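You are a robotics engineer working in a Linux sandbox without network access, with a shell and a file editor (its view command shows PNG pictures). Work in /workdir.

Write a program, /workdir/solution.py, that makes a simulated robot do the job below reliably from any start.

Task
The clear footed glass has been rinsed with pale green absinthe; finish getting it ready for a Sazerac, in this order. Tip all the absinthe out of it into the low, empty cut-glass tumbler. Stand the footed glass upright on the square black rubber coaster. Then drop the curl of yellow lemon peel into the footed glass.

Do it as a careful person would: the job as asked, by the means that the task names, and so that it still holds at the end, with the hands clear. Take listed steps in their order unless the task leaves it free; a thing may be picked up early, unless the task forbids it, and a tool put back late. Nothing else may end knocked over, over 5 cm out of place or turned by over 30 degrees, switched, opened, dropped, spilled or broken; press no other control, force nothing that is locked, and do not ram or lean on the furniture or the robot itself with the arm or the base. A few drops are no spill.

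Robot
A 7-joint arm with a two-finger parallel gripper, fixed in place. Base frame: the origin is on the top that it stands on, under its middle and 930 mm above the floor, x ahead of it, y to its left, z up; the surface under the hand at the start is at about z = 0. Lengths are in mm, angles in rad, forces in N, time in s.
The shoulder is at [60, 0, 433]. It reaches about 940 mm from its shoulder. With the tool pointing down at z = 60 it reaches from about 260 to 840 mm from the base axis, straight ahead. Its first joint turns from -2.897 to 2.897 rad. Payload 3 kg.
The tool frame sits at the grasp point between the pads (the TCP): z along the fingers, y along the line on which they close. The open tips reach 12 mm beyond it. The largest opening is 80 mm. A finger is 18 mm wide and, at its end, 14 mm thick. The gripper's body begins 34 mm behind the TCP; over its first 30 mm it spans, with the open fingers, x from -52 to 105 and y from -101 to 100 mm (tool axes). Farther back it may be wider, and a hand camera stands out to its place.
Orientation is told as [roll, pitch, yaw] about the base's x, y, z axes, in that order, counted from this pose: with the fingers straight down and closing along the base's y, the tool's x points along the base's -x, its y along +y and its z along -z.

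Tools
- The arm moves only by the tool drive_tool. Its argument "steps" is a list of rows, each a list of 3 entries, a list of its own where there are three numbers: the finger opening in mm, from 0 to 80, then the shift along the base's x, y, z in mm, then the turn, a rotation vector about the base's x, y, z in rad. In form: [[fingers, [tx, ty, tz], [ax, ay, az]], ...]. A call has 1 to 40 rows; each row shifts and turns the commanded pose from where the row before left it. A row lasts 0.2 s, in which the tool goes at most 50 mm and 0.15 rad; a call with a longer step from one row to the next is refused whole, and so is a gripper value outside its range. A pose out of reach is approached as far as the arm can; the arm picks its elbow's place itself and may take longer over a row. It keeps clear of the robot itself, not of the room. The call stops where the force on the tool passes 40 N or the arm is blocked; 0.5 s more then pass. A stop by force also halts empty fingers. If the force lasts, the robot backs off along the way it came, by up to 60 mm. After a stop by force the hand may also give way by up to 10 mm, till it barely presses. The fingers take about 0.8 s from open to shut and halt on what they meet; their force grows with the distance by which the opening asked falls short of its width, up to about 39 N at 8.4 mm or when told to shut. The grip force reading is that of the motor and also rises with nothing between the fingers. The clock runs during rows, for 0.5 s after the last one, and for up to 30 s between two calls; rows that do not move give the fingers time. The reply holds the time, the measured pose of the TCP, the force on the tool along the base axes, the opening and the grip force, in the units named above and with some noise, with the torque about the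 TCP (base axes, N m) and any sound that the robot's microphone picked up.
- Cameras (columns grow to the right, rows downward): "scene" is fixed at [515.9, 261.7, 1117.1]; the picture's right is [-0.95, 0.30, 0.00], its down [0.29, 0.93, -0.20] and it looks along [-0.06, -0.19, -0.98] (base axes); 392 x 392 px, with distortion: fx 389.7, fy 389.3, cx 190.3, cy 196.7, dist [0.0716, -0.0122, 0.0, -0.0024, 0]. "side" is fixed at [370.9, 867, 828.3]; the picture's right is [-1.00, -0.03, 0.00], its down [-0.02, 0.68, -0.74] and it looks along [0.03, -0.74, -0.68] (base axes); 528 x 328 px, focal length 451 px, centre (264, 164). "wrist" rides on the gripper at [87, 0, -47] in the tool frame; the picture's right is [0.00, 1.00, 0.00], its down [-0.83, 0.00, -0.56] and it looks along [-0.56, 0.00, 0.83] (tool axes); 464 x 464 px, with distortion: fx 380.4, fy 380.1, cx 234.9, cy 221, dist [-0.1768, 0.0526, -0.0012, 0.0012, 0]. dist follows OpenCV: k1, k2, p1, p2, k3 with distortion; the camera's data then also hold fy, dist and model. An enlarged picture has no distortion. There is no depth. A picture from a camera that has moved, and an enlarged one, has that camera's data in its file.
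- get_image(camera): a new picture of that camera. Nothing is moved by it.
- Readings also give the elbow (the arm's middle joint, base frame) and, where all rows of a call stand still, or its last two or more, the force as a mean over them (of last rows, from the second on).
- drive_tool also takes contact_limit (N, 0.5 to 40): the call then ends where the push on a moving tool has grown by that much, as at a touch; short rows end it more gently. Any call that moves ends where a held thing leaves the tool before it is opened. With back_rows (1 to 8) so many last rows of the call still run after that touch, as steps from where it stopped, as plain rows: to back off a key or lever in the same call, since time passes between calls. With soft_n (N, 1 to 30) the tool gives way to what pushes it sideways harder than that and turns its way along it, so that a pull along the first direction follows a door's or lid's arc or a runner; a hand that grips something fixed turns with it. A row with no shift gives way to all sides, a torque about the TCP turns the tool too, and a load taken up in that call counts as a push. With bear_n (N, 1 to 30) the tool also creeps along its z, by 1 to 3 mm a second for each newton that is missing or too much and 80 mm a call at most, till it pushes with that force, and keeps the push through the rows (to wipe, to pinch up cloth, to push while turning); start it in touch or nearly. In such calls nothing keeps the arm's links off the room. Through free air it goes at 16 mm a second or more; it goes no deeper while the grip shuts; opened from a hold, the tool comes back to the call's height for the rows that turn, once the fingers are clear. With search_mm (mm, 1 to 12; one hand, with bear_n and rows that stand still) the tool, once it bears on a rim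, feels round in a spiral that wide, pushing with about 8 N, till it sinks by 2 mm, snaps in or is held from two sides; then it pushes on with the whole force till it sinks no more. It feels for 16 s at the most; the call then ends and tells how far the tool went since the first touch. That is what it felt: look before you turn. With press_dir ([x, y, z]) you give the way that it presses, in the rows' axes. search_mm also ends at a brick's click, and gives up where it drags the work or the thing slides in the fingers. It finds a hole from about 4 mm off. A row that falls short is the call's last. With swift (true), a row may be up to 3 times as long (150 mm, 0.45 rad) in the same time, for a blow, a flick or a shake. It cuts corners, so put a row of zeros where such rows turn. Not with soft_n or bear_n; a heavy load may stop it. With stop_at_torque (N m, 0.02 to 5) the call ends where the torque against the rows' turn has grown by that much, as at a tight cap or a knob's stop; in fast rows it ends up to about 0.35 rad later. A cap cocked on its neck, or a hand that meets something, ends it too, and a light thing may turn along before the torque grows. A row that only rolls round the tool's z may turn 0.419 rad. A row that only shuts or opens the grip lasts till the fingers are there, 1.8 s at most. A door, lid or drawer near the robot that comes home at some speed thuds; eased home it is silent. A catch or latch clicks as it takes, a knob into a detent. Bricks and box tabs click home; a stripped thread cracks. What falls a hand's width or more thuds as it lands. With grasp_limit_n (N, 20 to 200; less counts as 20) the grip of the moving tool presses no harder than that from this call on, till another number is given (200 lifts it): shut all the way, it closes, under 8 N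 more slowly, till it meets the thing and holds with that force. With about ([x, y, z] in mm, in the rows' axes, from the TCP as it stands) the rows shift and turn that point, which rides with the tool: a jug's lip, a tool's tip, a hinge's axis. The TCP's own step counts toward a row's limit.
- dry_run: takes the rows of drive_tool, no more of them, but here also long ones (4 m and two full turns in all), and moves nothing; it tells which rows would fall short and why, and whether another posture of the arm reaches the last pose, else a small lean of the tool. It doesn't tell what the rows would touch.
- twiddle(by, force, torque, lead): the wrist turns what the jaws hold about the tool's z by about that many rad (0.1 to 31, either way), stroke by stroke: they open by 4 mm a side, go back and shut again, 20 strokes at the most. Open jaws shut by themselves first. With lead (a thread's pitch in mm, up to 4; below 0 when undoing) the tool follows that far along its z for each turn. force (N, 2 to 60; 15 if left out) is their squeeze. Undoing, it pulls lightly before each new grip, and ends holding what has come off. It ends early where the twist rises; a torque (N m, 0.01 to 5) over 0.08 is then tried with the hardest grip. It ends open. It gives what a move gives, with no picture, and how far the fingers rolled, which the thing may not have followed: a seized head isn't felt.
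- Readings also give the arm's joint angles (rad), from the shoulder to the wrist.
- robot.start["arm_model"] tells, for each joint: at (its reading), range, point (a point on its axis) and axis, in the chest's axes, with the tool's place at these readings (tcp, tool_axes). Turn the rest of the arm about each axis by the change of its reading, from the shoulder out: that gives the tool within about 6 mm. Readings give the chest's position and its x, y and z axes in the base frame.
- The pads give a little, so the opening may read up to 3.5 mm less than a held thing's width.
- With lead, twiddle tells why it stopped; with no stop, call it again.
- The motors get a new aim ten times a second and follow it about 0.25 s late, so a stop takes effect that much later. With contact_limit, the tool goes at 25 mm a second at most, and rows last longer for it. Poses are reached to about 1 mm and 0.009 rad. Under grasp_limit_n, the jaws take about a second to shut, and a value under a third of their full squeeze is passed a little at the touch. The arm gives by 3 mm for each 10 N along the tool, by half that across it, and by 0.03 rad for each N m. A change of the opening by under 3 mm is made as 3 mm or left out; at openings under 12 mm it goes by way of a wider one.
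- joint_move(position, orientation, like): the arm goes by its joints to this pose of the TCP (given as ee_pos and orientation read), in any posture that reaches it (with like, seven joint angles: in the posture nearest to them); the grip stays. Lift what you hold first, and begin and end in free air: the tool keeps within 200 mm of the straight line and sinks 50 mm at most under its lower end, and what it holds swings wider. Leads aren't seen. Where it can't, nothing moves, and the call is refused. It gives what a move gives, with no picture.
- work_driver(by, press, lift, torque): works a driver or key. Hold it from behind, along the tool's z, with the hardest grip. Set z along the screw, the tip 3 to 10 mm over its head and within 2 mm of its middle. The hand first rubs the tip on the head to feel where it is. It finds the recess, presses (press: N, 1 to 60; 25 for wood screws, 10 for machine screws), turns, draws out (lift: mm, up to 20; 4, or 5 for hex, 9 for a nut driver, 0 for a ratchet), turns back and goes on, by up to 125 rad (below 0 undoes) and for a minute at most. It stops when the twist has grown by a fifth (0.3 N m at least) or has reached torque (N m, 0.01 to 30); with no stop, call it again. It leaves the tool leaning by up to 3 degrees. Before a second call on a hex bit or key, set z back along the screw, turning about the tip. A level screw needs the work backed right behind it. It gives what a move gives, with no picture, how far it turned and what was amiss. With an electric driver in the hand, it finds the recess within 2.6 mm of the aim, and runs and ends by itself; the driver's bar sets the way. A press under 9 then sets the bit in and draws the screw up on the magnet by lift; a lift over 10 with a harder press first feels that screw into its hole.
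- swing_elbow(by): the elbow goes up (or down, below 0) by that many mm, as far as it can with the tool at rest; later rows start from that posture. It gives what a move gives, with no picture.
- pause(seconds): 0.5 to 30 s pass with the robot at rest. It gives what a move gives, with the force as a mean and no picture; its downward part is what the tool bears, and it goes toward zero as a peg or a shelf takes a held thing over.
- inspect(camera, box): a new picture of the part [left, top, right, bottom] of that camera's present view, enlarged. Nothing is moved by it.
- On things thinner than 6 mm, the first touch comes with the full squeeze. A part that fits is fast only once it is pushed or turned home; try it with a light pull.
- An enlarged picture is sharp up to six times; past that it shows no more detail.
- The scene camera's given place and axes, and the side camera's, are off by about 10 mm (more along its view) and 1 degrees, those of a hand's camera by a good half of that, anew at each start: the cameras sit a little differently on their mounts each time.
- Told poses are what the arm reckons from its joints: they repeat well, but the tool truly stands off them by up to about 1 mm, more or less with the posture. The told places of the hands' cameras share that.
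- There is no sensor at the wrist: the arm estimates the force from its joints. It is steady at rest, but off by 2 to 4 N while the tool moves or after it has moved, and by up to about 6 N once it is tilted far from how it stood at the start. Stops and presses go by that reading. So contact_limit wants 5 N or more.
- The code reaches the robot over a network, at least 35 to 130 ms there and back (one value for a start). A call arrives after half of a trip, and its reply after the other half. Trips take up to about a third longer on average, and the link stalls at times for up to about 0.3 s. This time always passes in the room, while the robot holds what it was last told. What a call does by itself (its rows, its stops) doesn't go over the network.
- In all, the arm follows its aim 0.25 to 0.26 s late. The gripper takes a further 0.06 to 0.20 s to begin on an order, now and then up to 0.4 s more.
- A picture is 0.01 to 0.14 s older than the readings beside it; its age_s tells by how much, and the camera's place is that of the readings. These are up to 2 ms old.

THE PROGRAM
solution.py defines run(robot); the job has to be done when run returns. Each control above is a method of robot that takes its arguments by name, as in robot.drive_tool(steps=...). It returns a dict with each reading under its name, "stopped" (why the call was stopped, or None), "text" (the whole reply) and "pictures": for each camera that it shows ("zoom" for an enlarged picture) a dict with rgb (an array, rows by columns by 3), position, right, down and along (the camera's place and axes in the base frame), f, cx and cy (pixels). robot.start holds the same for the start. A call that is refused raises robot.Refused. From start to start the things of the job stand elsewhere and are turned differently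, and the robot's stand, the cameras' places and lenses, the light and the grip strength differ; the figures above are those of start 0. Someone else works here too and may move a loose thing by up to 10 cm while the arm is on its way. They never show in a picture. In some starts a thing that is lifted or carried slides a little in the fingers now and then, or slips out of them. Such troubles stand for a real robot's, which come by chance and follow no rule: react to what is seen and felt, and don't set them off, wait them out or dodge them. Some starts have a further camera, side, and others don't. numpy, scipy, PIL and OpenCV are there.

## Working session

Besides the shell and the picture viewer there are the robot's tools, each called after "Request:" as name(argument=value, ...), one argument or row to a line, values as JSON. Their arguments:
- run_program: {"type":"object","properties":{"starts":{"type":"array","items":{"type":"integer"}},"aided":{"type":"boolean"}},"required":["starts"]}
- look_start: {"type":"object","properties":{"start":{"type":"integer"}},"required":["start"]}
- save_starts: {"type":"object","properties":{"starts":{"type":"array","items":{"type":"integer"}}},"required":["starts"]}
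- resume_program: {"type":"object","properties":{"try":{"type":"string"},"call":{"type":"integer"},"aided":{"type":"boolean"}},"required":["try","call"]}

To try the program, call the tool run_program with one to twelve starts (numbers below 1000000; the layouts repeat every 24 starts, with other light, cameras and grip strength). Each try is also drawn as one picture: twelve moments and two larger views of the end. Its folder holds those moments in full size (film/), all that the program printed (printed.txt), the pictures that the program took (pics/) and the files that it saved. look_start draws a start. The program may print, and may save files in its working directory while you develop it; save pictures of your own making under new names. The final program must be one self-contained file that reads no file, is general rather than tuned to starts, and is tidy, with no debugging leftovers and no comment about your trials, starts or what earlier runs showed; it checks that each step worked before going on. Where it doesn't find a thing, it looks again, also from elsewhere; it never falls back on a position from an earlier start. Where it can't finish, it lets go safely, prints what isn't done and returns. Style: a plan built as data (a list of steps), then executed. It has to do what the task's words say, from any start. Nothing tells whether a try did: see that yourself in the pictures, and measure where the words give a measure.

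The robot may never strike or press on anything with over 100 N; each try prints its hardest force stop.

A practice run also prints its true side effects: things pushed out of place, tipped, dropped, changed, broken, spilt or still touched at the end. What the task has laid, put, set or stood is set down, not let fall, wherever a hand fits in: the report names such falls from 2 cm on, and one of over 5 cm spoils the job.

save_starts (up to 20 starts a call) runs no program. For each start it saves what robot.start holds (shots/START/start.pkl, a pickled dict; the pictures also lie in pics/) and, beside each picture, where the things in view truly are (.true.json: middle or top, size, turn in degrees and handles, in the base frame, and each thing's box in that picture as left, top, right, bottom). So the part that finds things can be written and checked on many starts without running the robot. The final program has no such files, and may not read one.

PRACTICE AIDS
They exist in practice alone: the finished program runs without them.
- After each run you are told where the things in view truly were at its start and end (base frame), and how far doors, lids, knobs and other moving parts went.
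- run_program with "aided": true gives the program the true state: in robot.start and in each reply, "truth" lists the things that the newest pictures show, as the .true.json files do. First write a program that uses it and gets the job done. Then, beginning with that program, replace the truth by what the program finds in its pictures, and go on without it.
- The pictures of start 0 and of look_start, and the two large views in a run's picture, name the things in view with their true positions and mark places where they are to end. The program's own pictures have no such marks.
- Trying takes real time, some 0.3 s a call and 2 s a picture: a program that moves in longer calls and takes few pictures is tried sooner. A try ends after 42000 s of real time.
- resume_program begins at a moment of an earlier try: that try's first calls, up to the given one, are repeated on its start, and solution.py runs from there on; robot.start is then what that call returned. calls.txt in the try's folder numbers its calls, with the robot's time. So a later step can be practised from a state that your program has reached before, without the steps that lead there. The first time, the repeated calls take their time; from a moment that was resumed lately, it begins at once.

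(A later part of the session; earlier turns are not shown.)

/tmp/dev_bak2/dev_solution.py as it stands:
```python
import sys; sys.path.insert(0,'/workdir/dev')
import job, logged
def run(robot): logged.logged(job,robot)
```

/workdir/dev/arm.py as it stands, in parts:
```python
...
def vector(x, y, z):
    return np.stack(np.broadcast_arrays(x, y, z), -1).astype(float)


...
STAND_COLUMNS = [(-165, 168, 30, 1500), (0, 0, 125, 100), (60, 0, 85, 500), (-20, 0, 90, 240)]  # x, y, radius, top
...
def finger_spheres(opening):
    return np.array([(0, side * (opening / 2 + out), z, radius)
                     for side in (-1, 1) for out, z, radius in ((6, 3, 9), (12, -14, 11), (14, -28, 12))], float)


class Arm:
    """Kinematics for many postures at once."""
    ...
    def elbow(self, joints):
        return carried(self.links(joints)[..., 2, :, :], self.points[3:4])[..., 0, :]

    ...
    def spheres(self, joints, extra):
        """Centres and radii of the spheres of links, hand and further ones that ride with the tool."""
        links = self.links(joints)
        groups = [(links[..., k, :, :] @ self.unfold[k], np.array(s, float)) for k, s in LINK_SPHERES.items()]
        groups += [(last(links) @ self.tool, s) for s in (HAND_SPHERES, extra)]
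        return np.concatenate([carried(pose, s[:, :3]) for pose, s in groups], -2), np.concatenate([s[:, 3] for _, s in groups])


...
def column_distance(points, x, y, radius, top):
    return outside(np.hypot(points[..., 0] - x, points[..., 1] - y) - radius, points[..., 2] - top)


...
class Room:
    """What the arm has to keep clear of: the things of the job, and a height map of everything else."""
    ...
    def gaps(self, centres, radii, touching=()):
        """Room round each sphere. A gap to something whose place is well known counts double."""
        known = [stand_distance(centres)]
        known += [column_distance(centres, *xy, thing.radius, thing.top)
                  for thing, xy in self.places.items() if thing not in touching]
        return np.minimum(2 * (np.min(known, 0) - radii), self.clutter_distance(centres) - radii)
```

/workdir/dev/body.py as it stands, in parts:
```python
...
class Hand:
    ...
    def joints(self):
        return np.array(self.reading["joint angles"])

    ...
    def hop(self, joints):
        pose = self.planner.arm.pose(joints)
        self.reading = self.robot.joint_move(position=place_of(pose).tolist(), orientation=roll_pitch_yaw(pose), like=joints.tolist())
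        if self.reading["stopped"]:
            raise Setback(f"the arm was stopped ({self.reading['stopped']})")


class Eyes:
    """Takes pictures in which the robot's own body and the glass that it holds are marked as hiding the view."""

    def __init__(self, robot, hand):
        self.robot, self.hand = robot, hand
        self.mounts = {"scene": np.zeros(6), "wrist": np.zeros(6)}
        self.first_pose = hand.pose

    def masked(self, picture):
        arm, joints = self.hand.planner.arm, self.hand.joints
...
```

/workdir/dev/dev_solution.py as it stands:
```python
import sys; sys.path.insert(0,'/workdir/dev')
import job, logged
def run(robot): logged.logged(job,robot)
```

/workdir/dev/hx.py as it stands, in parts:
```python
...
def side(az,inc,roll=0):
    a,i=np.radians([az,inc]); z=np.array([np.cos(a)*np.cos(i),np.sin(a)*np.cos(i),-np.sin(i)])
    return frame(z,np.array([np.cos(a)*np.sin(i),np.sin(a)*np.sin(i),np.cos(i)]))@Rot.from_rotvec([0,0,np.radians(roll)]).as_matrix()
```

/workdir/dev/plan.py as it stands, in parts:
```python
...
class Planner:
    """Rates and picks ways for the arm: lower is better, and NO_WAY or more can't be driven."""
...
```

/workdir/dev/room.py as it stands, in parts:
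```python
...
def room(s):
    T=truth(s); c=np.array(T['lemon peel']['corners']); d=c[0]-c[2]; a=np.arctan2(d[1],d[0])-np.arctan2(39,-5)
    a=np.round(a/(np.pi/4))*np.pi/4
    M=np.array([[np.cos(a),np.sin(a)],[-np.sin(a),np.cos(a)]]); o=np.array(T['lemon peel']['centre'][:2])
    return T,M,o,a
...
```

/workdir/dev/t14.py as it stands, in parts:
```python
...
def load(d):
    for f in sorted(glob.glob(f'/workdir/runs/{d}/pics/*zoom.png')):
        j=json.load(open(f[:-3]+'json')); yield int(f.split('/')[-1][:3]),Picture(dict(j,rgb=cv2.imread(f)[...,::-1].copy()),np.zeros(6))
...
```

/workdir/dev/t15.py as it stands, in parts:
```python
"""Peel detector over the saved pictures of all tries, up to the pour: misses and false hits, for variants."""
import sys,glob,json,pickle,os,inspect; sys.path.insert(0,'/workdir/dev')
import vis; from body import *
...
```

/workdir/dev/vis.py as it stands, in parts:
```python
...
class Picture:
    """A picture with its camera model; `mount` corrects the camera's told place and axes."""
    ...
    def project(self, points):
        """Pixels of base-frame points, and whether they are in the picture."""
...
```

View /workdir/pics/m.png

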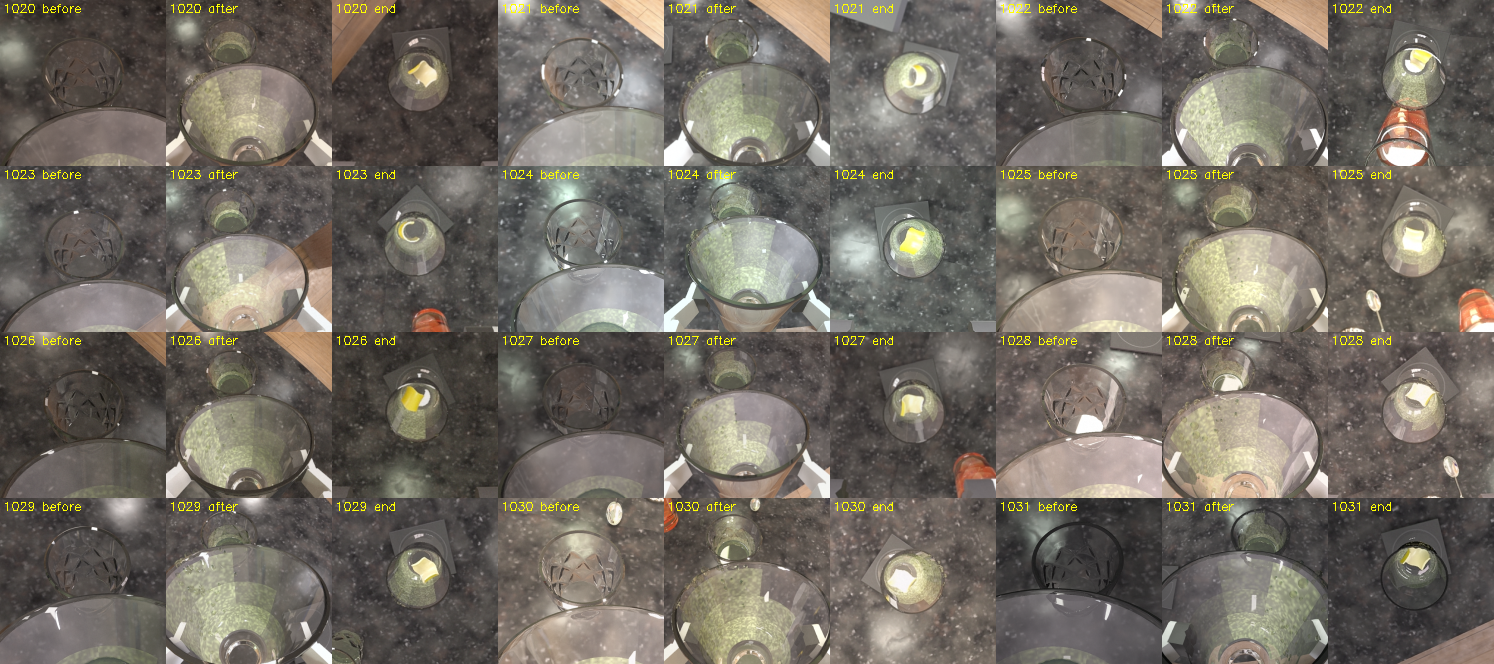

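Request:
run_program(
  starts=[24000,31201,48002,55203,72004,96005,120006,240007,360008,480009,600010,720011],
)

```text
start 24000: the program ran to its end; ended at 170 s after 114 calls; force stops 0; side effects: none; picture: runs/022_start24000/film.png
truly, at the start (base frame, mm): footed glass middle [340.0, 132.0, 58.0], turned -31.0 degrees; cut-glass tumbler middle [753.0, 159.0, 42.0], turned 130.0 degrees; rubber coaster middle [376.0, 313.0, 2.0], turned 25.0 degrees; lemon peel middle [169.0, 200.0, 13.0]; soda bottle cap middle [-117.0, 502.0, 270.0], turned 0.0 degrees; ice cube middle [388.0, 483.0, 105.0], turned 38.0 degrees; ice cube middle [396.0, 464.0, 91.0], turned -65.0 degrees; ice cube middle [406.0, 493.0, 90.0], turned 27.0 degrees; atomiser button middle [-44.0, 570.0, 113.0], slid to -0.0 (shut 0.0, open 4.0); mixing glass middle [387.0, 484.0, 75.0], turned 0.0 degrees; soda water bottle middle [-117.0, 502.0, 140.0], turned 0.0 degrees
truly, at the end (base frame, mm): footed glass middle [375.0, 314.0, 62.0], turned 25.0 degrees; cut-glass tumbler middle [753.0, 159.0, 42.0], turned 130.0 degrees; rubber coaster middle [376.0, 313.0, 2.0], turned 25.0 degrees; lemon peel middle [377.0, 315.0, 57.0]; ice cube middle [388.0, 483.0, 105.0], turned 38.0 degrees; ice cube middle [396.0, 464.0, 91.0], turned -65.0 degrees; ice cube middle [406.0, 493.0, 90.0], turned 27.0 degrees; mixing glass middle [387.0, 484.0, 75.0], turned 0.0 degrees
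truly, parts that move: atomiser button slides from 0 (shut) to 4 (open) mm: -0 at the start, -0 to -0 on the way, -0 at the end; top left bar cupboard drawer slides from 0 (shut) to 455 (open) mm: 0 at the start, 0 to 0 on the way, 0 at the end; second left bar cupboard drawer slides from 0 (shut) to 455 (open) mm: 0 at the start, 0 to 0 on the way, 0 at the end; gift box lid turns from 0 (shut) to 170 (open) degrees: -0 at the start, -0 to -0 on the way, -0 at the end

start 31201: the program ran to its end; ended at 182 s after 113 calls; force stops 0; side effects: none; picture: runs/022_start31201/film.png
truly, at the start (base frame, mm): footed glass middle [393.0, 306.0, 58.0], turned -121.0 degrees; cut-glass tumbler middle [125.0, 388.0, 42.0], turned 69.0 degrees; rubber coaster middle [508.0, 148.0, 2.0], turned -138.0 degrees; lemon peel middle [446.0, 375.0, 13.0]
truly, at the end (base frame, mm): footed glass middle [508.0, 149.0, 62.0], turned -151.0 degrees; cut-glass tumbler middle [125.0, 388.0, 42.0], turned 69.0 degrees; rubber coaster middle [508.0, 148.0, 2.0], turned -138.0 degrees; lemon peel middle [501.0, 140.0, 58.0]; ice cube middle [429.0, 83.0, 105.0], turned -97.0 degrees; ice cube middle [409.0, 91.0, 91.0], turned 160.0 degrees; ice cube middle [422.0, 63.0, 90.0], turned -108.0 degrees; mixing glass middle [430.0, 84.0, 75.0], turned -135.0 degrees; bar spoon middle [341.0, -108.0, 8.0], turned 130.0 degrees
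truly, parts that move: atomiser button slides from 0 (shut) to 4 (open) mm: -0 at the start, -0 to -0 on the way, -0 at the end

start 48002: the program ran to its end; ended at 176 s after 117 calls; force stops 0; side effects: none; picture: runs/022_start48002/film.png
truly, at the start (base frame, mm): footed glass middle [79.0, 664.0, 58.0], turned 90.0 degrees; cut-glass tumbler middle [200.0, 266.0, 42.0], turned -28.0 degrees; rubber coaster middle [519.0, 653.0, 2.0], turned 91.0 degrees; lemon peel middle [200.0, 731.0, 13.0]; ice cube middle [461.0, 504.0, 91.0], turned -155.0 degrees; ice cube middle [480.0, 512.0, 105.0], turned -52.0 degrees; ice cube middle [490.0, 494.0, 90.0], turned -63.0 degrees
truly, at the end (base frame, mm): footed glass middle [516.0, 652.0, 62.0], turned -43.0 degrees; cut-glass tumbler middle [200.0, 266.0, 42.0], turned -28.0 degrees; rubber coaster middle [519.0, 653.0, 2.0], turned 91.0 degrees; lemon peel middle [519.0, 660.0, 57.0]; ice cube middle [480.0, 512.0, 105.0], turned -52.0 degrees; ice cube middle [461.0, 504.0, 91.0], turned -155.0 degrees; ice cube middle [490.0, 494.0, 90.0], turned -63.0 degrees; mixing glass middle [481.0, 513.0, 75.0], turned -90.0 degrees; bar spoon middle [468.0, 314.0, 8.0], turned 175.0 degrees
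truly, parts that move: gift box lid turns from 0 (shut) to 170 (open) degrees: -0 at the start, -0 to -0 on the way, -0 at the end; right bar cupboard drawer slides from 0 (shut) to 455 (open) mm: 0 at the start, 0 to 0 on the way, 0 at the end; atomiser button slides from 0 (shut) to 4 (open) mm: -0 at the start, -0 to -0 on the way, -0 at the end

start 55203: the program ran to its end; ended at 182 s after 109 calls; force stops 0; side effects: none; picture: runs/022_start55203/film.png
truly, at the start (base frame, mm): footed glass middle [387.0, 544.0, 58.0], turned 19.0 degrees; cut-glass tumbler middle [172.0, 353.0, 42.0], turned -142.0 degrees; rubber coaster middle [283.0, 487.0, 2.0], turned 50.0 degrees; lemon peel middle [517.0, 446.0, 13.0]; ice cube middle [447.0, 207.0, 105.0], turned -97.0 degrees; ice cube middle [441.0, 187.0, 90.0], turned -108.0 degrees; mixing glass middle [448.0, 207.0, 75.0], turned -135.0 degrees
truly, at the end (base frame, mm): footed glass middle [283.0, 487.0, 62.0], turned 151.0 degrees; cut-glass tumbler middle [172.0, 353.0, 42.0], turned -142.0 degrees; rubber coaster middle [283.0, 487.0, 2.0], turned 50.0 degrees; lemon peel middle [277.0, 482.0, 53.0]; ice cube middle [428.0, 214.0, 91.0], turned 160.0 degrees; ice cube middle [447.0, 207.0, 105.0], turned -97.0 degrees; ice cube middle [441.0, 187.0, 90.0], turned -108.0 degrees; mixing glass middle [448.0, 207.0, 75.0], turned -135.0 degrees
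truly, parts that move: atomiser button slides from 0 (shut) to 4 (open) mm: -0 at the start, -0 to -0 on the way, -0 at the end

start 72004: the program ran to its end; ended at 62 s after 153 calls; force stops 0; side effects: none; picture: runs/022_start72004/film.png
truly, at the start (base frame, mm): footed glass middle [117.0, 736.0, 58.0], turned 112.0 degrees; cut-glass tumbler middle [-63.0, 274.0, 42.0], turned 52.0 degrees; rubber coaster middle [51.0, 564.0, 2.0], turned -68.0 degrees; lemon peel middle [200.0, 731.0, 13.0]
truly, at the end (base frame, mm): footed glass middle [117.0, 736.0, 58.0], turned 112.0 degrees; cut-glass tumbler middle [-63.0, 274.0, 42.0], turned 52.0 degrees; rubber coaster middle [51.0, 564.0, 2.0], turned -68.0 degrees; lemon peel middle [200.0, 731.0, 13.0]
Setback in the step 'find the things': there is no clear way for the arm.
Setback in the step 'find the things': there is no clear way for the arm.
Setback in the step 'find the things': there is no clear way for the arm.
Setback in the step 'find the things': there is no clear way for the arm.
Setback in the step 'find the things': there is no clear way for the arm.
Setback in the step 'find the things': there is no clear way for the arm.
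Setback in the step 'find the things': there is no clear way for the arm.
Setback in the step 'find the things': there is no clear way for the arm.
Setback in the step 'find the things': there is no clear way for the arm.
Not done: find the things; tip the absinthe into the tumbler; stand the footed glass on the coaster; drop the lemon peel into the footed glass

start 96005: the program ran to its end; ended at 172 s after 114 calls; force stops 0; side effects: none; picture: runs/022_start96005/film.png
truly, at the start (base frame, mm): footed glass middle [445.0, -577.0, 58.0], turned -60.0 degrees; cut-glass tumbler middle [124.0, -282.0, 42.0], turned 44.0 degrees; rubber coaster middle [274.0, -450.0, 2.0], turned 17.0 degrees; lemon peel middle [375.0, -658.0, 13.0]; ice cube middle [138.0, -560.0, 90.0], turned 162.0 degrees; ice cube middle [158.0, -567.0, 105.0], turned 173.0 degrees; gift box lid middle [-279.0, -347.0, 123.0], turned to -0.0 degrees (shut 0.0, open 170.0); ice cube middle [165.0, -547.0, 91.0], turned 70.0 degrees; julep strainer middle [-158.0, -520.0, 11.0], turned 131.0 degrees; bar spoon middle [-109.0, -553.0, 8.0], turned 39.0 degrees; mixing glass middle [158.0, -568.0, 75.0], turned 135.0 degrees; playing card box middle [-270.0, -397.0, 46.0], turned 176.0 degrees; hip flask cap middle [-258.0, -268.0, 92.0], turned 123.0 degrees; cream gift box middle [-281.0, -346.0, 61.0], turned 176.0 degrees; round hip flask middle [-258.0, -268.0, 48.0], turned 123.0 degrees; gin bottle cap middle [-429.0, -403.0, 137.0], turned 135.0 degrees
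truly, at the end (base frame, mm): footed glass middle [274.0, -449.0, 62.0], turned -101.0 degrees; cut-glass tumbler middle [124.0, -282.0, 42.0], turned 44.0 degrees; rubber coaster middle [274.0, -450.0, 2.0], turned 17.0 degrees; lemon peel middle [280.0, -452.0, 57.0]; ice cube middle [158.0, -567.0, 105.0], turned 173.0 degrees; ice cube middle [165.0, -547.0, 91.0], turned 70.0 degrees; ice cube middle [138.0, -560.0, 90.0], turned 162.0 degrees; mixing glass middle [158.0, -568.0, 75.0], turned 135.0 degrees
truly, parts that move: gift box lid turns from 0 (shut) to 170 (open) degrees: -0 at the start, -0 to -0 on the way, -0 at the end; atomiser button slides from 0 (shut) to 4 (open) mm: -0 at the start, -0 to -0 on the way, -0 at the end

start 120006: the program ran to its end; ended at 166 s after 121 calls; force stops 0; side effects: none; picture: runs/022_start120006/film.png
truly, at the start (base frame, mm): footed glass middle [287.0, -112.0, 58.0], turned -101.0 degrees; cut-glass tumbler middle [524.0, -211.0, 42.0], turned -16.0 degrees; rubber coaster middle [562.0, -40.0, 2.0], turned -144.0 degrees; lemon peel middle [261.0, 22.0, 13.0]; ice cube middle [610.0, 62.0, 105.0], turned -7.0 degrees; ice cube middle [630.0, 56.0, 90.0], turned -18.0 degrees; mixing glass middle [610.0, 63.0, 75.0], turned -45.0 degrees; bar spoon middle [745.0, -83.0, 8.0], turned -140.0 degrees; julep strainer middle [795.0, -116.0, 11.0], turned -49.0 degrees
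truly, at the end (base frame, mm): footed glass middle [561.0, -40.0, 62.0], turned -1.0 degrees; cut-glass tumbler middle [524.0, -211.0, 42.0], turned -16.0 degrees; rubber coaster middle [562.0, -40.0, 2.0], turned -144.0 degrees; lemon peel middle [563.0, -47.0, 57.0]; ice cube middle [610.0, 62.0, 105.0], turned -7.0 degrees; ice cube middle [630.0, 56.0, 90.0], turned -18.0 degrees; mixing glass middle [610.0, 63.0, 75.0], turned -45.0 degrees; bar spoon middle [745.0, -83.0, 8.0], turned -140.0 degrees; julep strainer middle [795.0, -116.0, 11.0], turned -49.0 degrees
truly, parts that move: top left bar cupboard drawer slides from 0 (shut) to 455 (open) mm: 0 at the start, 0 to 0 on the way, 0 at the end; second left bar cupboard drawer slides from 0 (shut) to 455 (open) mm: 0 at the start, 0 to 0 on the way, 0 at the end; gift box lid turns from 0 (shut) to 170 (open) degrees: -0 at the start, -0 to -0 on the way, -0 at the end

start 240007: the program ran to its end; ended at 203 s after 145 calls; force stops 1, the hardest at 87 N; side effects: none; picture: runs/022_start240007/film.png
truly, at the start (base frame, mm): footed glass middle [261.0, 309.0, 58.0], turned 22.0 degrees; cut-glass tumbler middle [638.0, 37.0, 42.0], turned 174.0 degrees; rubber coaster middle [425.0, 257.0, 2.0], turned -163.0 degrees; lemon peel middle [169.0, 200.0, 13.0]; ice cube middle [440.0, 411.0, 91.0], turned -65.0 degrees; ice cube middle [432.0, 430.0, 105.0], turned 38.0 degrees; ice cube middle [450.0, 440.0, 90.0], turned 27.0 degrees
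truly, at the end (base frame, mm): footed glass middle [425.0, 257.0, 62.0], turned -129.0 degrees; cut-glass tumbler middle [638.0, 37.0, 42.0], turned 174.0 degrees; rubber coaster middle [425.0, 257.0, 2.0], turned -163.0 degrees; lemon peel middle [424.0, 249.0, 57.0]; ice cube middle [432.0, 430.0, 105.0], turned 38.0 degrees; ice cube middle [440.0, 411.0, 91.0], turned -65.0 degrees; ice cube middle [450.0, 440.0, 90.0], turned 27.0 degrees; mixing glass middle [431.0, 431.0, 75.0], turned 0.0 degrees
truly, parts that move: atomiser button slides from 0 (shut) to 4 (open) mm: -0 at the start, -0 to -0 on the way, -0 at the end; gift box lid turns from 0 (shut) to 170 (open) degrees: -0 at the start, -0 to -0 on the way, -0 at the end

start 360008: the program ran to its end; ended at 171 s after 113 calls; force stops 0; side effects: none; picture: runs/022_start360008/film.png
truly, at the start (base frame, mm): footed glass middle [489.0, 460.0, 58.0], turned 149.0 degrees; cut-glass tumbler middle [318.0, 167.0, 42.0], turned -158.0 degrees; rubber coaster middle [291.0, -17.0, 2.0], turned -153.0 degrees; lemon peel middle [658.0, 375.0, 13.0]
truly, at the end (base frame, mm): footed glass middle [290.0, -17.0, 62.0], turned -17.0 degrees; cut-glass tumbler middle [318.0, 167.0, 42.0], turned -158.0 degrees; rubber coaster middle [291.0, -17.0, 2.0], turned -153.0 degrees; lemon peel middle [298.0, -18.0, 57.0]; gift box lid middle [347.0, -279.0, 123.0], turned to -0.0 degrees (shut 0.0, open 170.0); ice cube middle [614.0, 6.0, 105.0], turned -97.0 degrees; ice cube middle [608.0, -14.0, 90.0], turned -108.0 degrees; hip flask cap middle [268.0, -258.0, 92.0], turned -147.0 degrees; mixing glass middle [615.0, 6.0, 75.0], turned -135.0 degrees; julep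 strainer middle [520.0, -158.0, 11.0], turned -139.0 degrees; playing card box middle [397.0, -270.0, 46.0], turned -94.0 degrees; cream gift box middle [347.0, -281.0, 61.0], turned -94.0 degrees; round hip flask middle [268.0, -258.0, 48.0], turned -147.0 degrees; green bottle cap middle [222.0, -304.0, 93.0], turned -135.0 degrees; bar spoon middle [553.0, -108.0, 8.0], turned 130.0 degrees; sample bottle cap middle [216.0, -350.0, 108.0], turned -135.0 degrees
truly, parts that move: gift box lid turns from 0 (shut) to 170 (open) degrees: -0 at the start, -0 to -0 on the way, -0 at the end; right bar cupboard drawer slides from 0 (shut) to 455 (open) mm: 0 at the start, 0 to 0 on the way, 0 at the end; atomiser button slides from 0 (shut) to 4 (open) mm: -0 at the start, -0 to -0 on the way, -0 at the end

start 480009: the program ran to its end; ended at 394 s after 231 calls; force stops 0; side effects: none; picture: runs/022_start480009/film.png
truly, at the start (base frame, mm): footed glass middle [452.0, 286.0, 58.0], turned -103.0 degrees; cut-glass tumbler middle [116.0, 420.0, 42.0], turned 99.0 degrees; rubber coaster middle [284.0, 504.0, 2.0], turned 61.0 degrees; lemon peel middle [375.0, 49.0, 13.0]; soda bottle cap middle [536.0, -195.0, 270.0], turned 135.0 degrees; soda water bottle middle [536.0, -195.0, 140.0], turned 135.0 degrees; atomiser button middle [436.0, -192.0, 113.0], slid to -0.0 (shut 0.0, open 4.0); ice cube middle [192.0, 175.0, 105.0], turned 173.0 degrees; absinthe atomiser middle [436.0, -192.0, 53.0], turned 135.0 degrees; ice cube middle [200.0, 195.0, 91.0], turned 70.0 degrees
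truly, at the end (base frame, mm): footed glass middle [288.0, 507.0, 62.0], turned -83.0 degrees; cut-glass tumbler middle [116.0, 420.0, 42.0], turned 99.0 degrees; rubber coaster middle [284.0, 504.0, 2.0], turned 61.0 degrees; lemon peel middle [294.0, 512.0, 57.0]; ice cube middle [200.0, 195.0, 91.0], turned 70.0 degrees; ice cube middle [192.0, 175.0, 105.0], turned 173.0 degrees; mixing glass middle [192.0, 174.0, 75.0], turned 135.0 degrees
truly, parts that move: atomiser button slides from 0 (shut) to 4 (open) mm: -0 at the start, -0 to -0 on the way, -0 at the end; gift box lid turns from 0 (shut) to 170 (open) degrees: -0 at the start, -0 to -0 on the way, -0 at the end; right bar cupboard drawer slides from 0 (shut) to 455 (open) mm: 0 at the start, 0 to 0 on the way, 0 at the end
Setback in the step 'tip the absinthe into the tumbler': the footed glass has slid in the fingers.
Setback in the step 'tip the absinthe into the tumbler': the footed glass has slid in the fingers.
Setback in the step 'tip the absinthe into the tumbler': the footed glass has slid in the fingers.
Setback in the step 'tip the absinthe into the tumbler': the footed glass has slid in the fingers.
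Setback in the step 'stand the footed glass on the coaster': the footed glass isn't in the middle of the coaster.
Setback in the step 'stand the footed glass on the coaster': the coaster has been moved.

start 600010: the program ran to its end; ended at 190 s after 143 calls; force stops 0; side effects: none; picture: runs/022_start600010/film.png
truly, at the start (base frame, mm): footed glass middle [260.0, -372.0, 58.0], turned -50.0 degrees; cut-glass tumbler middle [449.0, -186.0, 42.0], turned 141.0 degrees; rubber coaster middle [324.0, -211.0, 2.0], turned -158.0 degrees; lemon peel middle [191.0, 22.0, 13.0]
truly, at the end (base frame, mm): footed glass middle [322.0, -211.0, 62.0], turned -13.0 degrees; cut-glass tumbler middle [449.0, -186.0, 42.0], turned 141.0 degrees; rubber coaster middle [324.0, -211.0, 2.0], turned -158.0 degrees; lemon peel middle [381.0, -178.0, 8.0]; ice cube middle [456.0, -22.0, 105.0], turned -7.0 degrees; ice cube middle [448.0, -41.0, 91.0], turned -110.0 degrees; ice cube middle [476.0, -28.0, 90.0], turned -18.0 degrees; mixing glass middle [456.0, -20.0, 75.0], turned -45.0 degrees
truly, parts that move: atomiser button slides from 0 (shut) to 4 (open) mm: -0 at the start, -0 to -0 on the way, -0 at the end; top left bar cupboard drawer slides from 0 (shut) to 455 (open) mm: 0 at the start, 0 to 0 on the way, 0 at the end; gift box lid turns from 0 (shut) to 170 (open) degrees: -0 at the start, -0 to -0 on the way, -0 at the end; second left bar cupboard drawer slides from 0 (shut) to 455 (open) mm: 0 at the start, 0 to 0 on the way, 0 at the end
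Setback in the step 'drop the lemon peel into the footed glass': the lemon peel isn't in the footed glass.
Setback in the step 'drop the lemon peel into the footed glass': the arm has no room for it.
Setback in the step 'drop the lemon peel into the footed glass': the arm has no room for it.
Setback in the step 'drop the lemon peel into the footed glass': the arm has no room for it.
Setback in the step 'drop the lemon peel into the footed glass': the arm has no room for it.
Setback in the step 'drop the lemon peel into the footed glass': the arm has no room for it.
Setback in the step 'drop the lemon peel into the footed glass': the arm has no room for it.
Setback in the step 'drop the lemon peel into the footed glass': the arm has no room for it.
Setback in the step 'drop the lemon peel into the footed glass': the arm has no room for it.
Not done: drop the lemon peel into the footed glass

start 720011: the program ran to its end; ended at 185 s after 122 calls; force stops 0; side effects: none; picture: runs/022_start720011/film.png
truly, at the start (base frame, mm): footed glass middle [306.0, -359.0, 58.0], turned 85.0 degrees; cut-glass tumbler middle [652.0, -352.0, 42.0], turned 118.0 degrees; rubber coaster middle [339.0, -144.0, 2.0], turned -78.0 degrees; lemon peel middle [191.0, 22.0, 13.0]
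truly, at the end (base frame, mm): footed glass middle [339.0, -145.0, 62.0], turned 125.0 degrees; cut-glass tumbler middle [652.0, -352.0, 42.0], turned 118.0 degrees; rubber coaster middle [339.0, -144.0, 2.0], turned -78.0 degrees; lemon peel middle [330.0, -139.0, 53.0]; ice cube middle [530.0, -20.0, 91.0], turned -110.0 degrees; ice cube middle [538.0, 0.0, 105.0], turned -7.0 degrees; ice cube middle [558.0, -7.0, 90.0], turned -18.0 degrees; mixing glass middle [538.0, 1.0, 75.0], turned -45.0 degrees
truly, parts that move: gift box lid turns from 0 (shut) to 170 (open) degrees: -0 at the start, -0 to -0 on the way, -0 at the end; atomiser button slides from 0 (shut) to 4 (open) mm: -0 at the start, -0 to -0 on the way, -0 at the end; top left bar cupboard drawer slides from 0 (shut) to 455 (open) mm: 0 at the start, 0 to 0 on the way, 0 at the end; second left bar cupboard drawer slides from 0 (shut) to 455 (open) mm: 0 at the start, 0 to 0 on the way, 0 at the end
Setback in the step 'drop the lemon peel into the footed glass': the fingers have met something above the lemon peel.
```

```bash
cd /workdir
cp solution.py dev/final_v3.py; cp dev/dev_solution.py solution.py; awk '$1>=17' runs/022_start240007/calls.txt | awk '{printf "%s:%s:%s ",$1,$2,substr($4,1,1)}'; echo;  awk '$1>=17' runs/022_start72004/calls.txt | grep -v inspect | awk '{printf "%s:%s:%s ",$1,$2,substr($4,1,1)}'
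```

```text
17:2.1:i 18:8.6:j 19:10.0:j 20:11.9:j 21:12.1:g 22:12.2:i 23:14.7:j 24:16.7:j 25:18.9:j 26:19.0:g 27:19.2:i 28:21.0:j 29:22.6:j 30:23.8:j 31:23.9:g 32:24.0:i 33:25.7:j 34:27.1:j 35:28.5:j 36:29.6:j 37:29.7:g 38:29.8:i 39:31.4:j 40:33.4:j 41:34.5:j 42:34.7:g 43:34.8:i 44:39.1:j 45:41.7:j 46:43.0:j 47:43.1:g 48:43.2:i 49:43.4:i 50:43.5:i 51:43.6:i 52:43.7:i 53:43.9:i 54:44.0:i 55:44.1:i 56:44.2:i 57:44.4:i 58:44.5:i 59:44.6:i 60:44.8:i 61:44.9:i 62:45.0:i 63:45.1:i 64:50.0:j 65:51.6:j 66:53.9:j 67:56.3:j 68:56.4:g 69:56.5:i 70:59.0:j 71:60.6:j 72:61.8:j 73:62.0:g 74:62.1:i 75:62.2:g 76:67.7:i 77:67.8:i 78:69.7:d 79:71.8:j 80:73.9:j 81:75.0:j 82:75.1:i 83:80.6:d 84:80.8:g 85:84.1:d 86:85.3:d 87:89.1:d 88:89.2:i 89:89.4:i 90:97.6:d 91:101.8:d 92:101.9:i 93:110.6:d 94:111.6:d 95:115.2:p 96:121.5:d 97:121.6:g 98:124.6:d 99:124.8:i 100:124.9:i 101:128.4:d 102:128.6:i 103:135.2:d 104:138.7:d 105:139.7:d 106:142.5:d 107:144.8:d 108:146.4:j 109:147.7:j 110:149.1:j 111:150.4:j 112:150.6:g 113:150.7:i 114:151.9:i 115:152.0:i 116:153.9:d 117:155.5:j 118:157.4:j 119:158.8:j 120:158.9:i 121:163.7:d 122:163.8:i 123:166.5:d 124:168.3:d 125:173.0:d 126:173.1:g 127:175.8:j 128:177.3:j 129:179.5:j 130:180.9:j 131:181.0:i 132:186.0:d 133:186.1:g 134:187.3:d 135:190.8:d 136:193.0:j 137:194.8:j 138:196.7:j 139:198.5:j 140:198.6:g 141:198.8:i 142:200.9:j 143:202.7:j 144:202.8:g 145:202.9:i 
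18:11.5:g 35:18.5:g 52:26.0:g 69:33.5:g 86:41.0:g 103:47.5:g 120:54.0:g 137:60.3:g 
```

Request:
run_program(
  starts=[72004,240007],
  aided=true,
)

```text
start 72004: the program ran to its end; ended at 57 s after 153 calls; force stops 0; side effects: none; picture: runs/023_start72004/film.png
truly, at the start (base frame, mm): footed glass middle [117.0, 736.0, 58.0], turned 112.0 degrees; cut-glass tumbler middle [-63.0, 274.0, 42.0], turned 52.0 degrees; rubber coaster middle [51.0, 564.0, 2.0], turned -68.0 degrees; lemon peel middle [200.0, 731.0, 13.0]
truly, at the end (base frame, mm): footed glass middle [117.0, 736.0, 58.0], turned 112.0 degrees; cut-glass tumbler middle [-63.0, 274.0, 42.0], turned 52.0 degrees; rubber coaster middle [51.0, 564.0, 2.0], turned -68.0 degrees; lemon peel middle [200.0, 731.0, 13.0]
 'find the things': there is no clear way for the arm.
 'find the things': there is no clear way for the arm.
 'find the things': there is no clear way for the arm.
 'find the things': there is no clear way for the arm.
 'find the things': there is no clear way for the arm.
 'find the things': there is no clear way for the arm.
 'find the things': there is no clear way for the arm.
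 'find the things': there is no clear way for the arm.
 'find the things': there is no clear way for the arm.
Not done: find the things; tip the absinthe into the tumbler; stand the footed glass on the coaster; drop the lemon peel into the footed glass

start 240007: the program ran to its end; ended at 195 s after 144 calls; force stops 0; side effects: none; picture: runs/023_start240007/film.png
truly, at the start (base frame, mm): footed glass middle [261.0, 309.0, 58.0], turned 22.0 degrees; cut-glass tumbler middle [638.0, 37.0, 42.0], turned 174.0 degrees; rubber coaster middle [425.0, 257.0, 2.0], turned -163.0 degrees; lemon peel middle [169.0, 200.0, 13.0]; ice cube middle [440.0, 411.0, 91.0], turned -65.0 degrees; ice cube middle [432.0, 430.0, 105.0], turned 38.0 degrees; ice cube middle [450.0, 440.0, 90.0], turned 27.0 degrees
truly, at the end (base frame, mm): footed glass middle [424.0, 256.0, 62.0], turned -130.0 degrees; cut-glass tumbler middle [638.0, 37.0, 42.0], turned 174.0 degrees; rubber coaster middle [425.0, 257.0, 2.0], turned -163.0 degrees; lemon peel middle [415.0, 247.0, 55.0]; ice cube middle [432.0, 430.0, 105.0], turned 38.0 degrees; ice cube middle [440.0, 411.0, 91.0], turned -65.0 degrees; ice cube middle [450.0, 440.0, 90.0], turned 27.0 degrees; mixing glass middle [431.0, 431.0, 75.0], turned 0.0 degrees
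truly, parts that move: atomiser button slides from 0 (shut) to 4 (open) mm: -0 at the start, -0 to -0 on the way, -0 at the end; gift box lid turns from 0 (shut) to 170 (open) degrees: -0 at the start, -0 to -0 on the way, -0 at the end
```

```bash
cd /workdir; cut -c1-170 runs/023_start72004/log.txt | head -9; cut -c1-170 runs/023_start240007/log.txt | sed -n '1,48p' | grep -v "^SEEN" | cut -c1-110;  grep SEEN runs/023_start240007/log.txt | head -14
```

```text
0 start  0.0 [-197.0, 360.0, 434.0] 79.9 0.0 [0.0, 0.0, 0.0]   G=[117, 736, 58, 0] T=[-63, 274, 42, 0] C=[51, 564, 2, 0] P=[200, 731, 13, 0]
SEEN footed glass [127.3  757.92] 0.0
SEEN tumbler [-61.22 291.  ] 0.0
SEEN coaster [ 57.62 585.47] 0.0
SEEN lemon peel [211.25 752.87] 48.564426
Setback in the step 'find the things': there is no clear way for the arm.
Setback in the step 'find the things': there is no clear way for the arm.
Setback in the step 'find the things': there is no clear way for the arm.
Setback in the step 'find the things': there is no clear way for the arm.
0 start  0.0 [521.0, 103.0, 375.0] 80.0 0.0 [0.0, 0.0, 0.0]   G=[261, 309, 58, 0] T=[638, 37, 42, 0] C=[425, 2
18 joint_move survey/look_at 8.2 [554.0, 46.0, 421.0] 80.0 0.0 [2.0, 0.5, 0.9]  
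19 joint_move survey/look_at 9.5 [512.0, 184.0, 482.0] 80.0 0.0 [2.3, -1.2, 0.2]  
20 joint_move survey/look_at 10.6 [381.0, 245.0, 368.0] 80.0 0.1 [-1.6, -1.2, 1.6]   M=[431, 431, 75, 0]
23 joint_move survey/look_at 12.7 [352.0, 339.0, 538.0] 80.0 0.0 [1.2, -0.4, -0.4]  
24 joint_move survey/look_at 14.0 [510.0, 344.0, 549.0] 80.0 0.1 [1.6, -0.2, 1.1]  
25 joint_move survey/look_at 15.4 [425.0, 378.0, 367.0] 80.0 0.0 [0.3, 0.1, 1.0]  
28 joint_move survey/look_at 17.5 [367.0, 358.0, 510.0] 80.0 0.1 [0.7, 1.5, 1.0]  
29 joint_move survey/look_at 19.1 [313.0, 369.0, 487.0] 80.0 0.1 [2.5, 0.3, -0.2]  
30 joint_move survey/look_at 20.3 [234.0, 299.0, 364.0] 80.0 0.0 [0.0, -0.5, 1.6]  
33 joint_move survey/look_at 22.0 [322.0, 277.0, 394.0] 80.0 0.0 [-1.3, 1.5, 1.2]  
34 joint_move survey/look_at 23.4 [318.0, 294.0, 416.0] 80.0 0.0 [0.2, -0.9, 0.1]  
35 joint_move survey/look_at 24.8 [315.0, 310.0, 442.0] 80.0 0.1 [1.3, -0.2, 2.1]  
36 joint_move survey/look_at 25.8 [246.0, 267.0, 356.0] 80.0 0.1 [-0.6, 1.2, 1.4]  
39 joint_move survey/look_at 27.8 [282.0, 386.0, 489.0] 80.0 0.0 [-0.2, 0.0, 0.5]  
40 joint_move survey/look_at 29.9 [-37.0, 407.0, 437.0] 80.0 0.1 [1.4, 0.3, 2.4]  
41 joint_move survey/look_at 31.1 [-60.0, 387.0, 368.0] 80.0 0.1 [-0.8, 0.6, 1.5]  
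44 joint_move search/look_at 34.7 [35.0, 448.0, 406.0] 80.0 0.1 [0.2, 0.1, 1.0]  
45 joint_move search/look_at 36.5 [-4.0, 478.0, 474.0] 80.0 0.0 [1.5, 0.0, 2.2]  
46 joint_move search/look_at 37.9 [-34.0, 412.0, 373.0] 80.0 0.0 [1.2, 0.8, 1.0] the arm was blocked (forearm 
64 joint_move search/look_at 44.7 [150.0, 439.0, 503.0] 80.0 0.0 [-0.1, 0.5, -0.3]  
65 joint_move search/look_at 46.3 [361.0, 410.0, 516.0] 80.0 0.0 [2.1, -0.3, -0.2]  
66 joint_move search/look_at 48.0 [557.0, 278.0, 521.0] 80.0 0.1 [1.0, 0.2, 1.6]  
67 joint_move search/look_at 50.4 [599.0, 8.0, 368.0] 80.0 0.1 [-1.4, 0.4, 1.0]  
70 joint_move search/look_at 53.1 [588.0, 28.0, 519.0] 80.0 0.1 [-0.4, -0.2, -0.7]  
71 joint_move search/look_at 54.7 [649.0, 61.0, 510.0] 80.0 0.1 [0.2, 0.6, 0.0]  
72 joint_move search/look_at 56.0 [597.0, 58.0, 368.0] 80.0 0.1 [1.6, -0.4, 2.5]  
ROUTE 0 (array([ 0.46,  0.69, -0.2 ,  2.23,  1.04,  1.8 ,  0.13]), array([140.]), np.float64(7.315131053211129
78 drive_tool take_glass 62.9 [597.0, 58.0, 368.0] 80.0 0.1 [1.9, -0.2, 2.5]  
79 joint_move take_glass 65.1 [519.0, 157.0, 299.0] 80.0 0.0 [-0.7, -2.7, 0.6]  
80 joint_move take_glass 66.4 [407.0, 236.0, 229.0] 80.0 0.1 [-1.3, -3.8, -1.4]  
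81 joint_move take_glass 68.3 [326.0, 254.0, 187.0] 80.0 0.1 [-0.7, -5.3, -1.0]  
83 drive_tool take_glass 73.9 [307.0, 270.0, 75.0] 80.0 0.1 [-0.1, -6.0, -0.1]  
SEEN footed glass [262.76 299.35] 0.0
SEEN mixing glass [434.35 424.4 ] 0.0
SEEN tumbler [-46.02 432.08] 0.0
SEEN coaster [429.26 247.1 ] 0.0
SEEN lemon peel [170.62 185.42] -40.874775
SEEN coaster [424.74 256.66] 0.0
SEEN mixing glass [430.76 428.48] 0.0
SEEN footed glass [260.13 309.03] 0.0
SEEN lemon peel [169.04 198.45] -38.328484
SEEN tumbler [-75.44 439.79] 0.0
SEEN tumbler [638.25  36.49] 0.0
SEEN tumbler [639.49  36.16] 0.0
SEEN mixing glass [430.76 428.89] 0.0
SEEN tumbler [637.65  34.16] 0.0
```

View /workdir/runs/022_start240007/film.png

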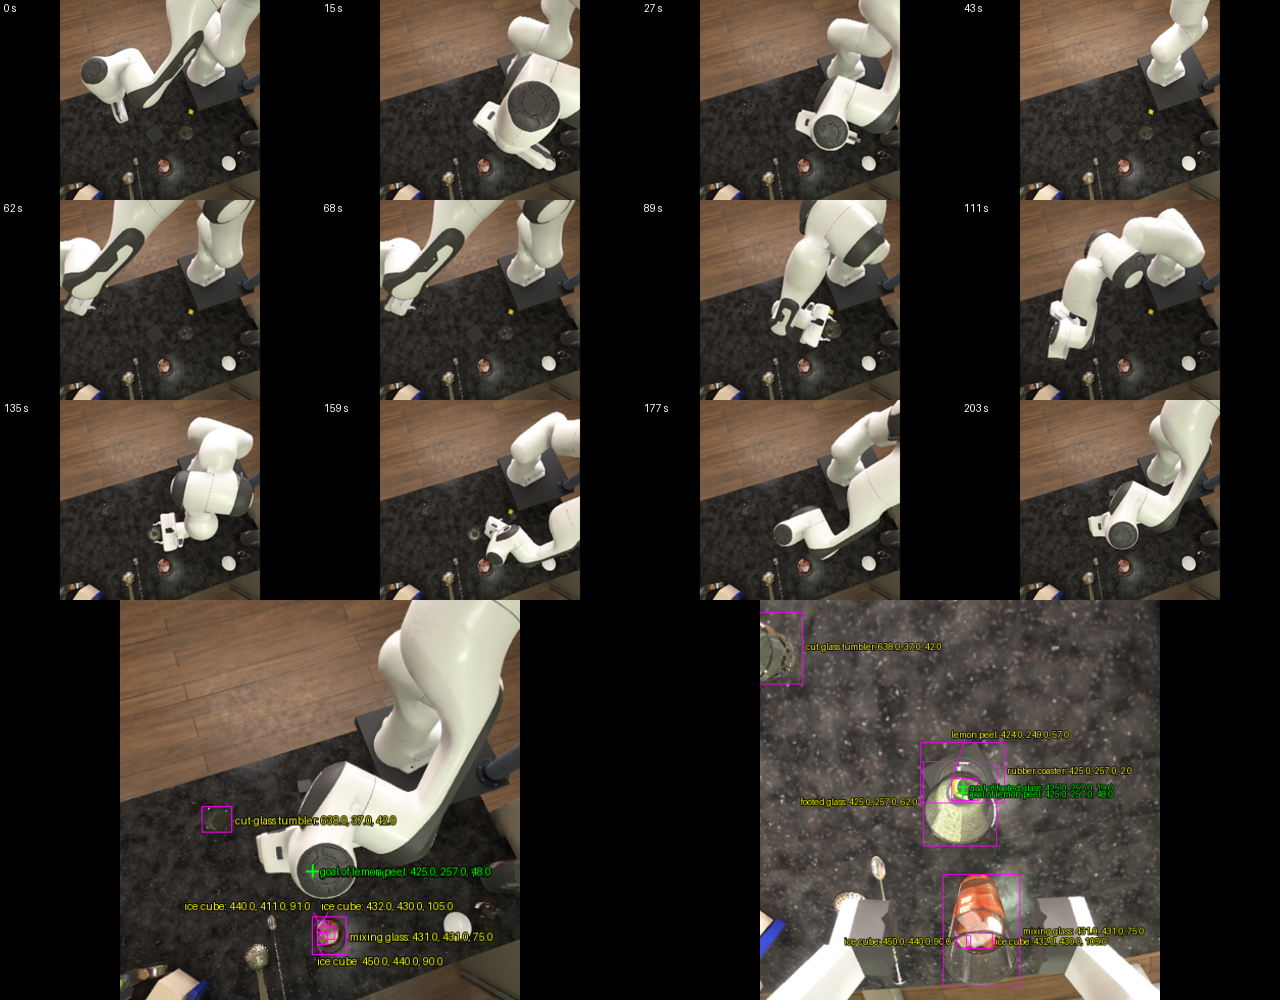

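```bash
cd /workdir; cat > dev/t16.py <<'E'
import sys,pickle; sys.path.insert(0,'/workdir/dev')
from body import *
np.set_printoptions(precision=2,suppress=True,linewidth=170)
def rep(pl,j):
    c,r=pl.arm.spheres(j,finger_spheres(80)); g=pl.room.gaps(c,r); k=np.argsort(g)[:2]
    pole=column_distance(c,*STAND_COLUMNS[0])-r; m=np.argmin(pole)
    print('  joints',j,'elbow',pl.arm.elbow(j).round(),'gaps',[(int(i),int(g[i]),c[i].round().tolist()) for i in k],'pole',m,int(pole[m]),c[m].round())
D=pickle.load(open('/workdir/runs/023_start72004/d.pkl','rb')); pl=Planner(Arm(D['calls'][0]),Room()); rep(pl,np.array(D['calls'][0]['joint angles']))
D=pickle.load(open('/workdir/runs/023_start240007/d.pkl','rb')); pl=Planner(Arm(D['calls'][0]),Room())
for i in (41,45,46):
    c=D['calls'][i]; print(i,c['stopped']); rep(pl,np.array(c['joint angles']))
rep(pl,np.array(D['calls'][46]['args']['like'])); print(D['calls'][46]['text'][:300])
print(D['calls'][0]['pictures']['scene']['position'])
E
python3 dev/t16.py; python3 - <<'E'
import cv2,numpy as np,glob
fs=['/workdir/runs/023_start72004/pics/000_scene.png','/workdir/runs/023_start72004/pics/000_wrist.png']+glob.glob('/workdir/runs/023_start72004/pics/000_side.png')+['/workdir/start0/pics/000_side.png']+sorted(glob.glob('/workdir/runs/023_start240007/pics/*_wrist.png'))[5:6]+sorted(glob.glob('/workdir/runs/023_start240007/pics/*_scene.png'))[2:3]
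ims=[cv2.imread(f) for f in fs]; ims=[cv2.resize((255*(i/255)**.7).astype(np.uint8),(int(i.shape[1]*300/i.shape[0]),300)) for i in ims]; cv2.imwrite('/workdir/pics/m.png',np.hstack(ims)); print(fs)
E
```

```text
  joints [ 1.17 -0.55  0.92  2.38  0.47  1.16  1.81] elbow [-48. -86. 729.] gaps [(5, -24, [-185.0, 103.0, 714.0]), (6, 7, [-227.0, 140.0, 694.0])] pole 5 -12 [-185.  103.  714.]
41 None
  joints [ 1.71 -0.23  0.07  2.47  0.28  1.14  0.59] elbow [ 53.   8. 759.] gaps [(62, 55, [-21.0, 363.0, 364.0]), (65, 58, [-99.0, 411.0, 367.0])] pole 5 57 [-36. 215. 708.]
45 None
  joints [ 1.8  -0.28 -0.07  2.29 -0.11  1.03 -0.44] elbow [ 68.  -8. 759.] gaps [(6, 128, [-57.0, 236.0, 720.0]), (5, 141, [-17.0, 198.0, 744.0])] pole 6 64 [-57. 236. 720.]
46 the arm was blocked (forearm on something outside); the commanded pose is now the measured one
  joints [ 1.94 -0.19 -0.05  2.42 -0.27  1.12 -0.59] elbow [ 57.  21. 759.] gaps [(6, 51, [-93.0, 222.0, 652.0]), (65, 58, [-56.0, 372.0, 367.0])] pole 6 25 [-93. 222. 652.]
  joints [ 1.91 -0.18 -0.01  2.42 -0.27  1.13 -0.6 ] elbow [ 52.  23. 759.] gaps [(6, 38, [-101.0, 221.0, 649.0]), (65, 54, [-61.0, 367.0, 363.0])] pole 6 19 [-101.  221.  649.]
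time: 37.9
ee_pos: [-34.1, 412.2, 372.6]
orientation: [-0.049, 0.298, 2.616]
contact_force: [1.2, 0.8, 1.0]
moment: [-0.12, 0.1, -0.13]
grip_width: 80.0
finger_force: 0.0
joint angles: [1.941, -0.192, -0.054, 2.421, -0.272, 1.122, -0.592]
elbow: [57.0, 21.0, 759.1]
the forearm leant on something, up
[ 438.7  319.4 1053.8]
['/workdir/runs/023_start72004/pics/000_scene.png', '/workdir/runs/023_start72004/pics/000_wrist.png', '/workdir/runs/023_start72004/pics/000_side.png', '/workdir/start0/pics/000_side.png', '/workdir/runs/023_start240007/pics/047_wrist.png', '/workdir/runs/023_start240007/pics/053_scene.png']
```

View /workdir/pics/m.png

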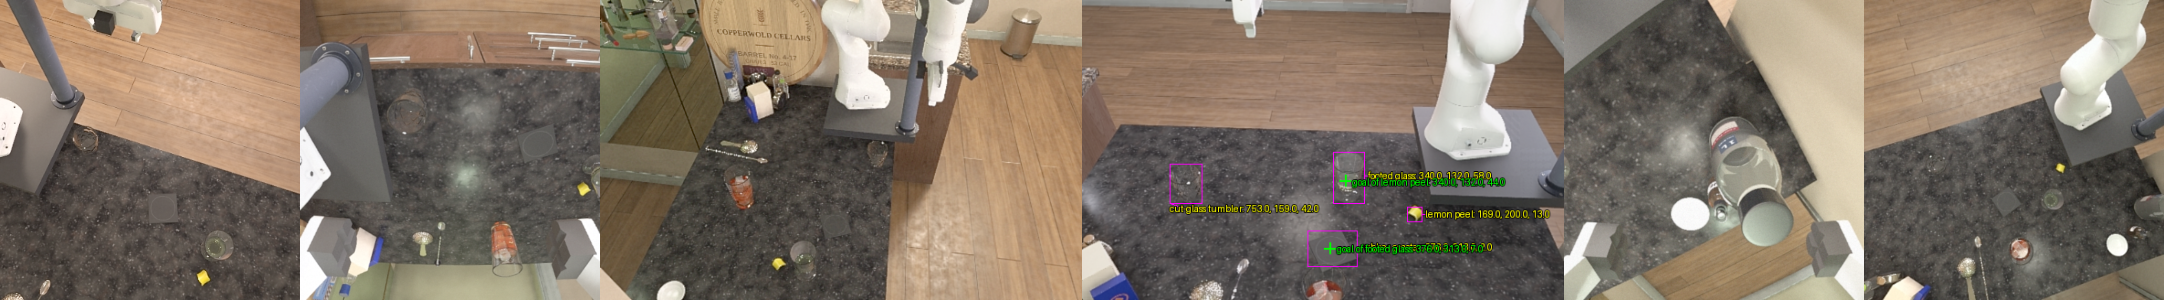

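```bash
cd /workdir; python3 - <<'E'
import sys,pickle,json,glob; sys.path.insert(0,'/workdir/dev')
from body import *
D=pickle.load(open('/workdir/runs/023_start240007/d.pkl','rb')); print(D['calls'][46]['text'][255:700])
def draw(f,d):
    p=Picture(dict(json.load(open(f[:-3]+'json')),rgb=cv2.imread(f)),np.zeros(6)); k=2
    im=cv2.resize((255*(p.rgb/255)**.7).astype(np.uint8),None,fx=k,fy=k,interpolation=cv2.INTER_CUBIC)
    for z in range(100,1101,100):
        u=p.project(np.array([[-165.,168,z]]))[0][0]*k; cv2.circle(im,tuple(map(int,u)),3,(0,0,255),-1); cv2.putText(im,str(z),(int(u[0])+25,int(u[1])),0,.4,(0,0,255))
    return im
best=[]
for f in glob.glob('/workdir/runs/0[12]*/pics/000_side.png')+glob.glob('/workdir/shots/*/pics/*side.png'):
    p=Picture(dict(json.load(open(f[:-3]+'json')),rgb=np.zeros((328,528,3))),np.zeros(6)); z=np.arange(100,1500,10.); ins=p.project(vector(-165,168,z))[1]
    if ins.any(): best.append((z[ins].max(),f))
best.sort(reverse=True); print(best[:3])
a=draw('/workdir/runs/023_start72004/pics/000_side.png',0)[:400,350:850]; b=draw(best[0][1],0); b=cv2.resize(b,None,fx=400/b.shape[0],fy=400/b.shape[0]); c=draw('/workdir/runs/023_start72004/pics/000_scene.png',0)[:400,:400]
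cv2.imwrite('/workdir/pics/m.png',np.hstack([a,b,c]))
E
```

```text
.0, 759.1]
the forearm leant on something, up to 39 N
chest position: [0.1, 0.1, 433.0]
chest axes: [[1.0, 0.0001, -0.0002], [-0.0001, 1.0, 0.0002], [0.0002, -0.0002, 1.0]]
hardest press of base, trunk or arm so far: 37 N
stops so far: 1
stopped: the arm was blocked (forearm on something outside); the commanded pose is now the measured one
[(np.float64(750.0), '/workdir/runs/023_start240007/pics/000_side.png'), (np.float64(750.0), '/workdir/runs/022_start240007/pics/000_side.png'), (np.float64(700.0), '/workdir/shots/11/pics/000_side.png')]
```

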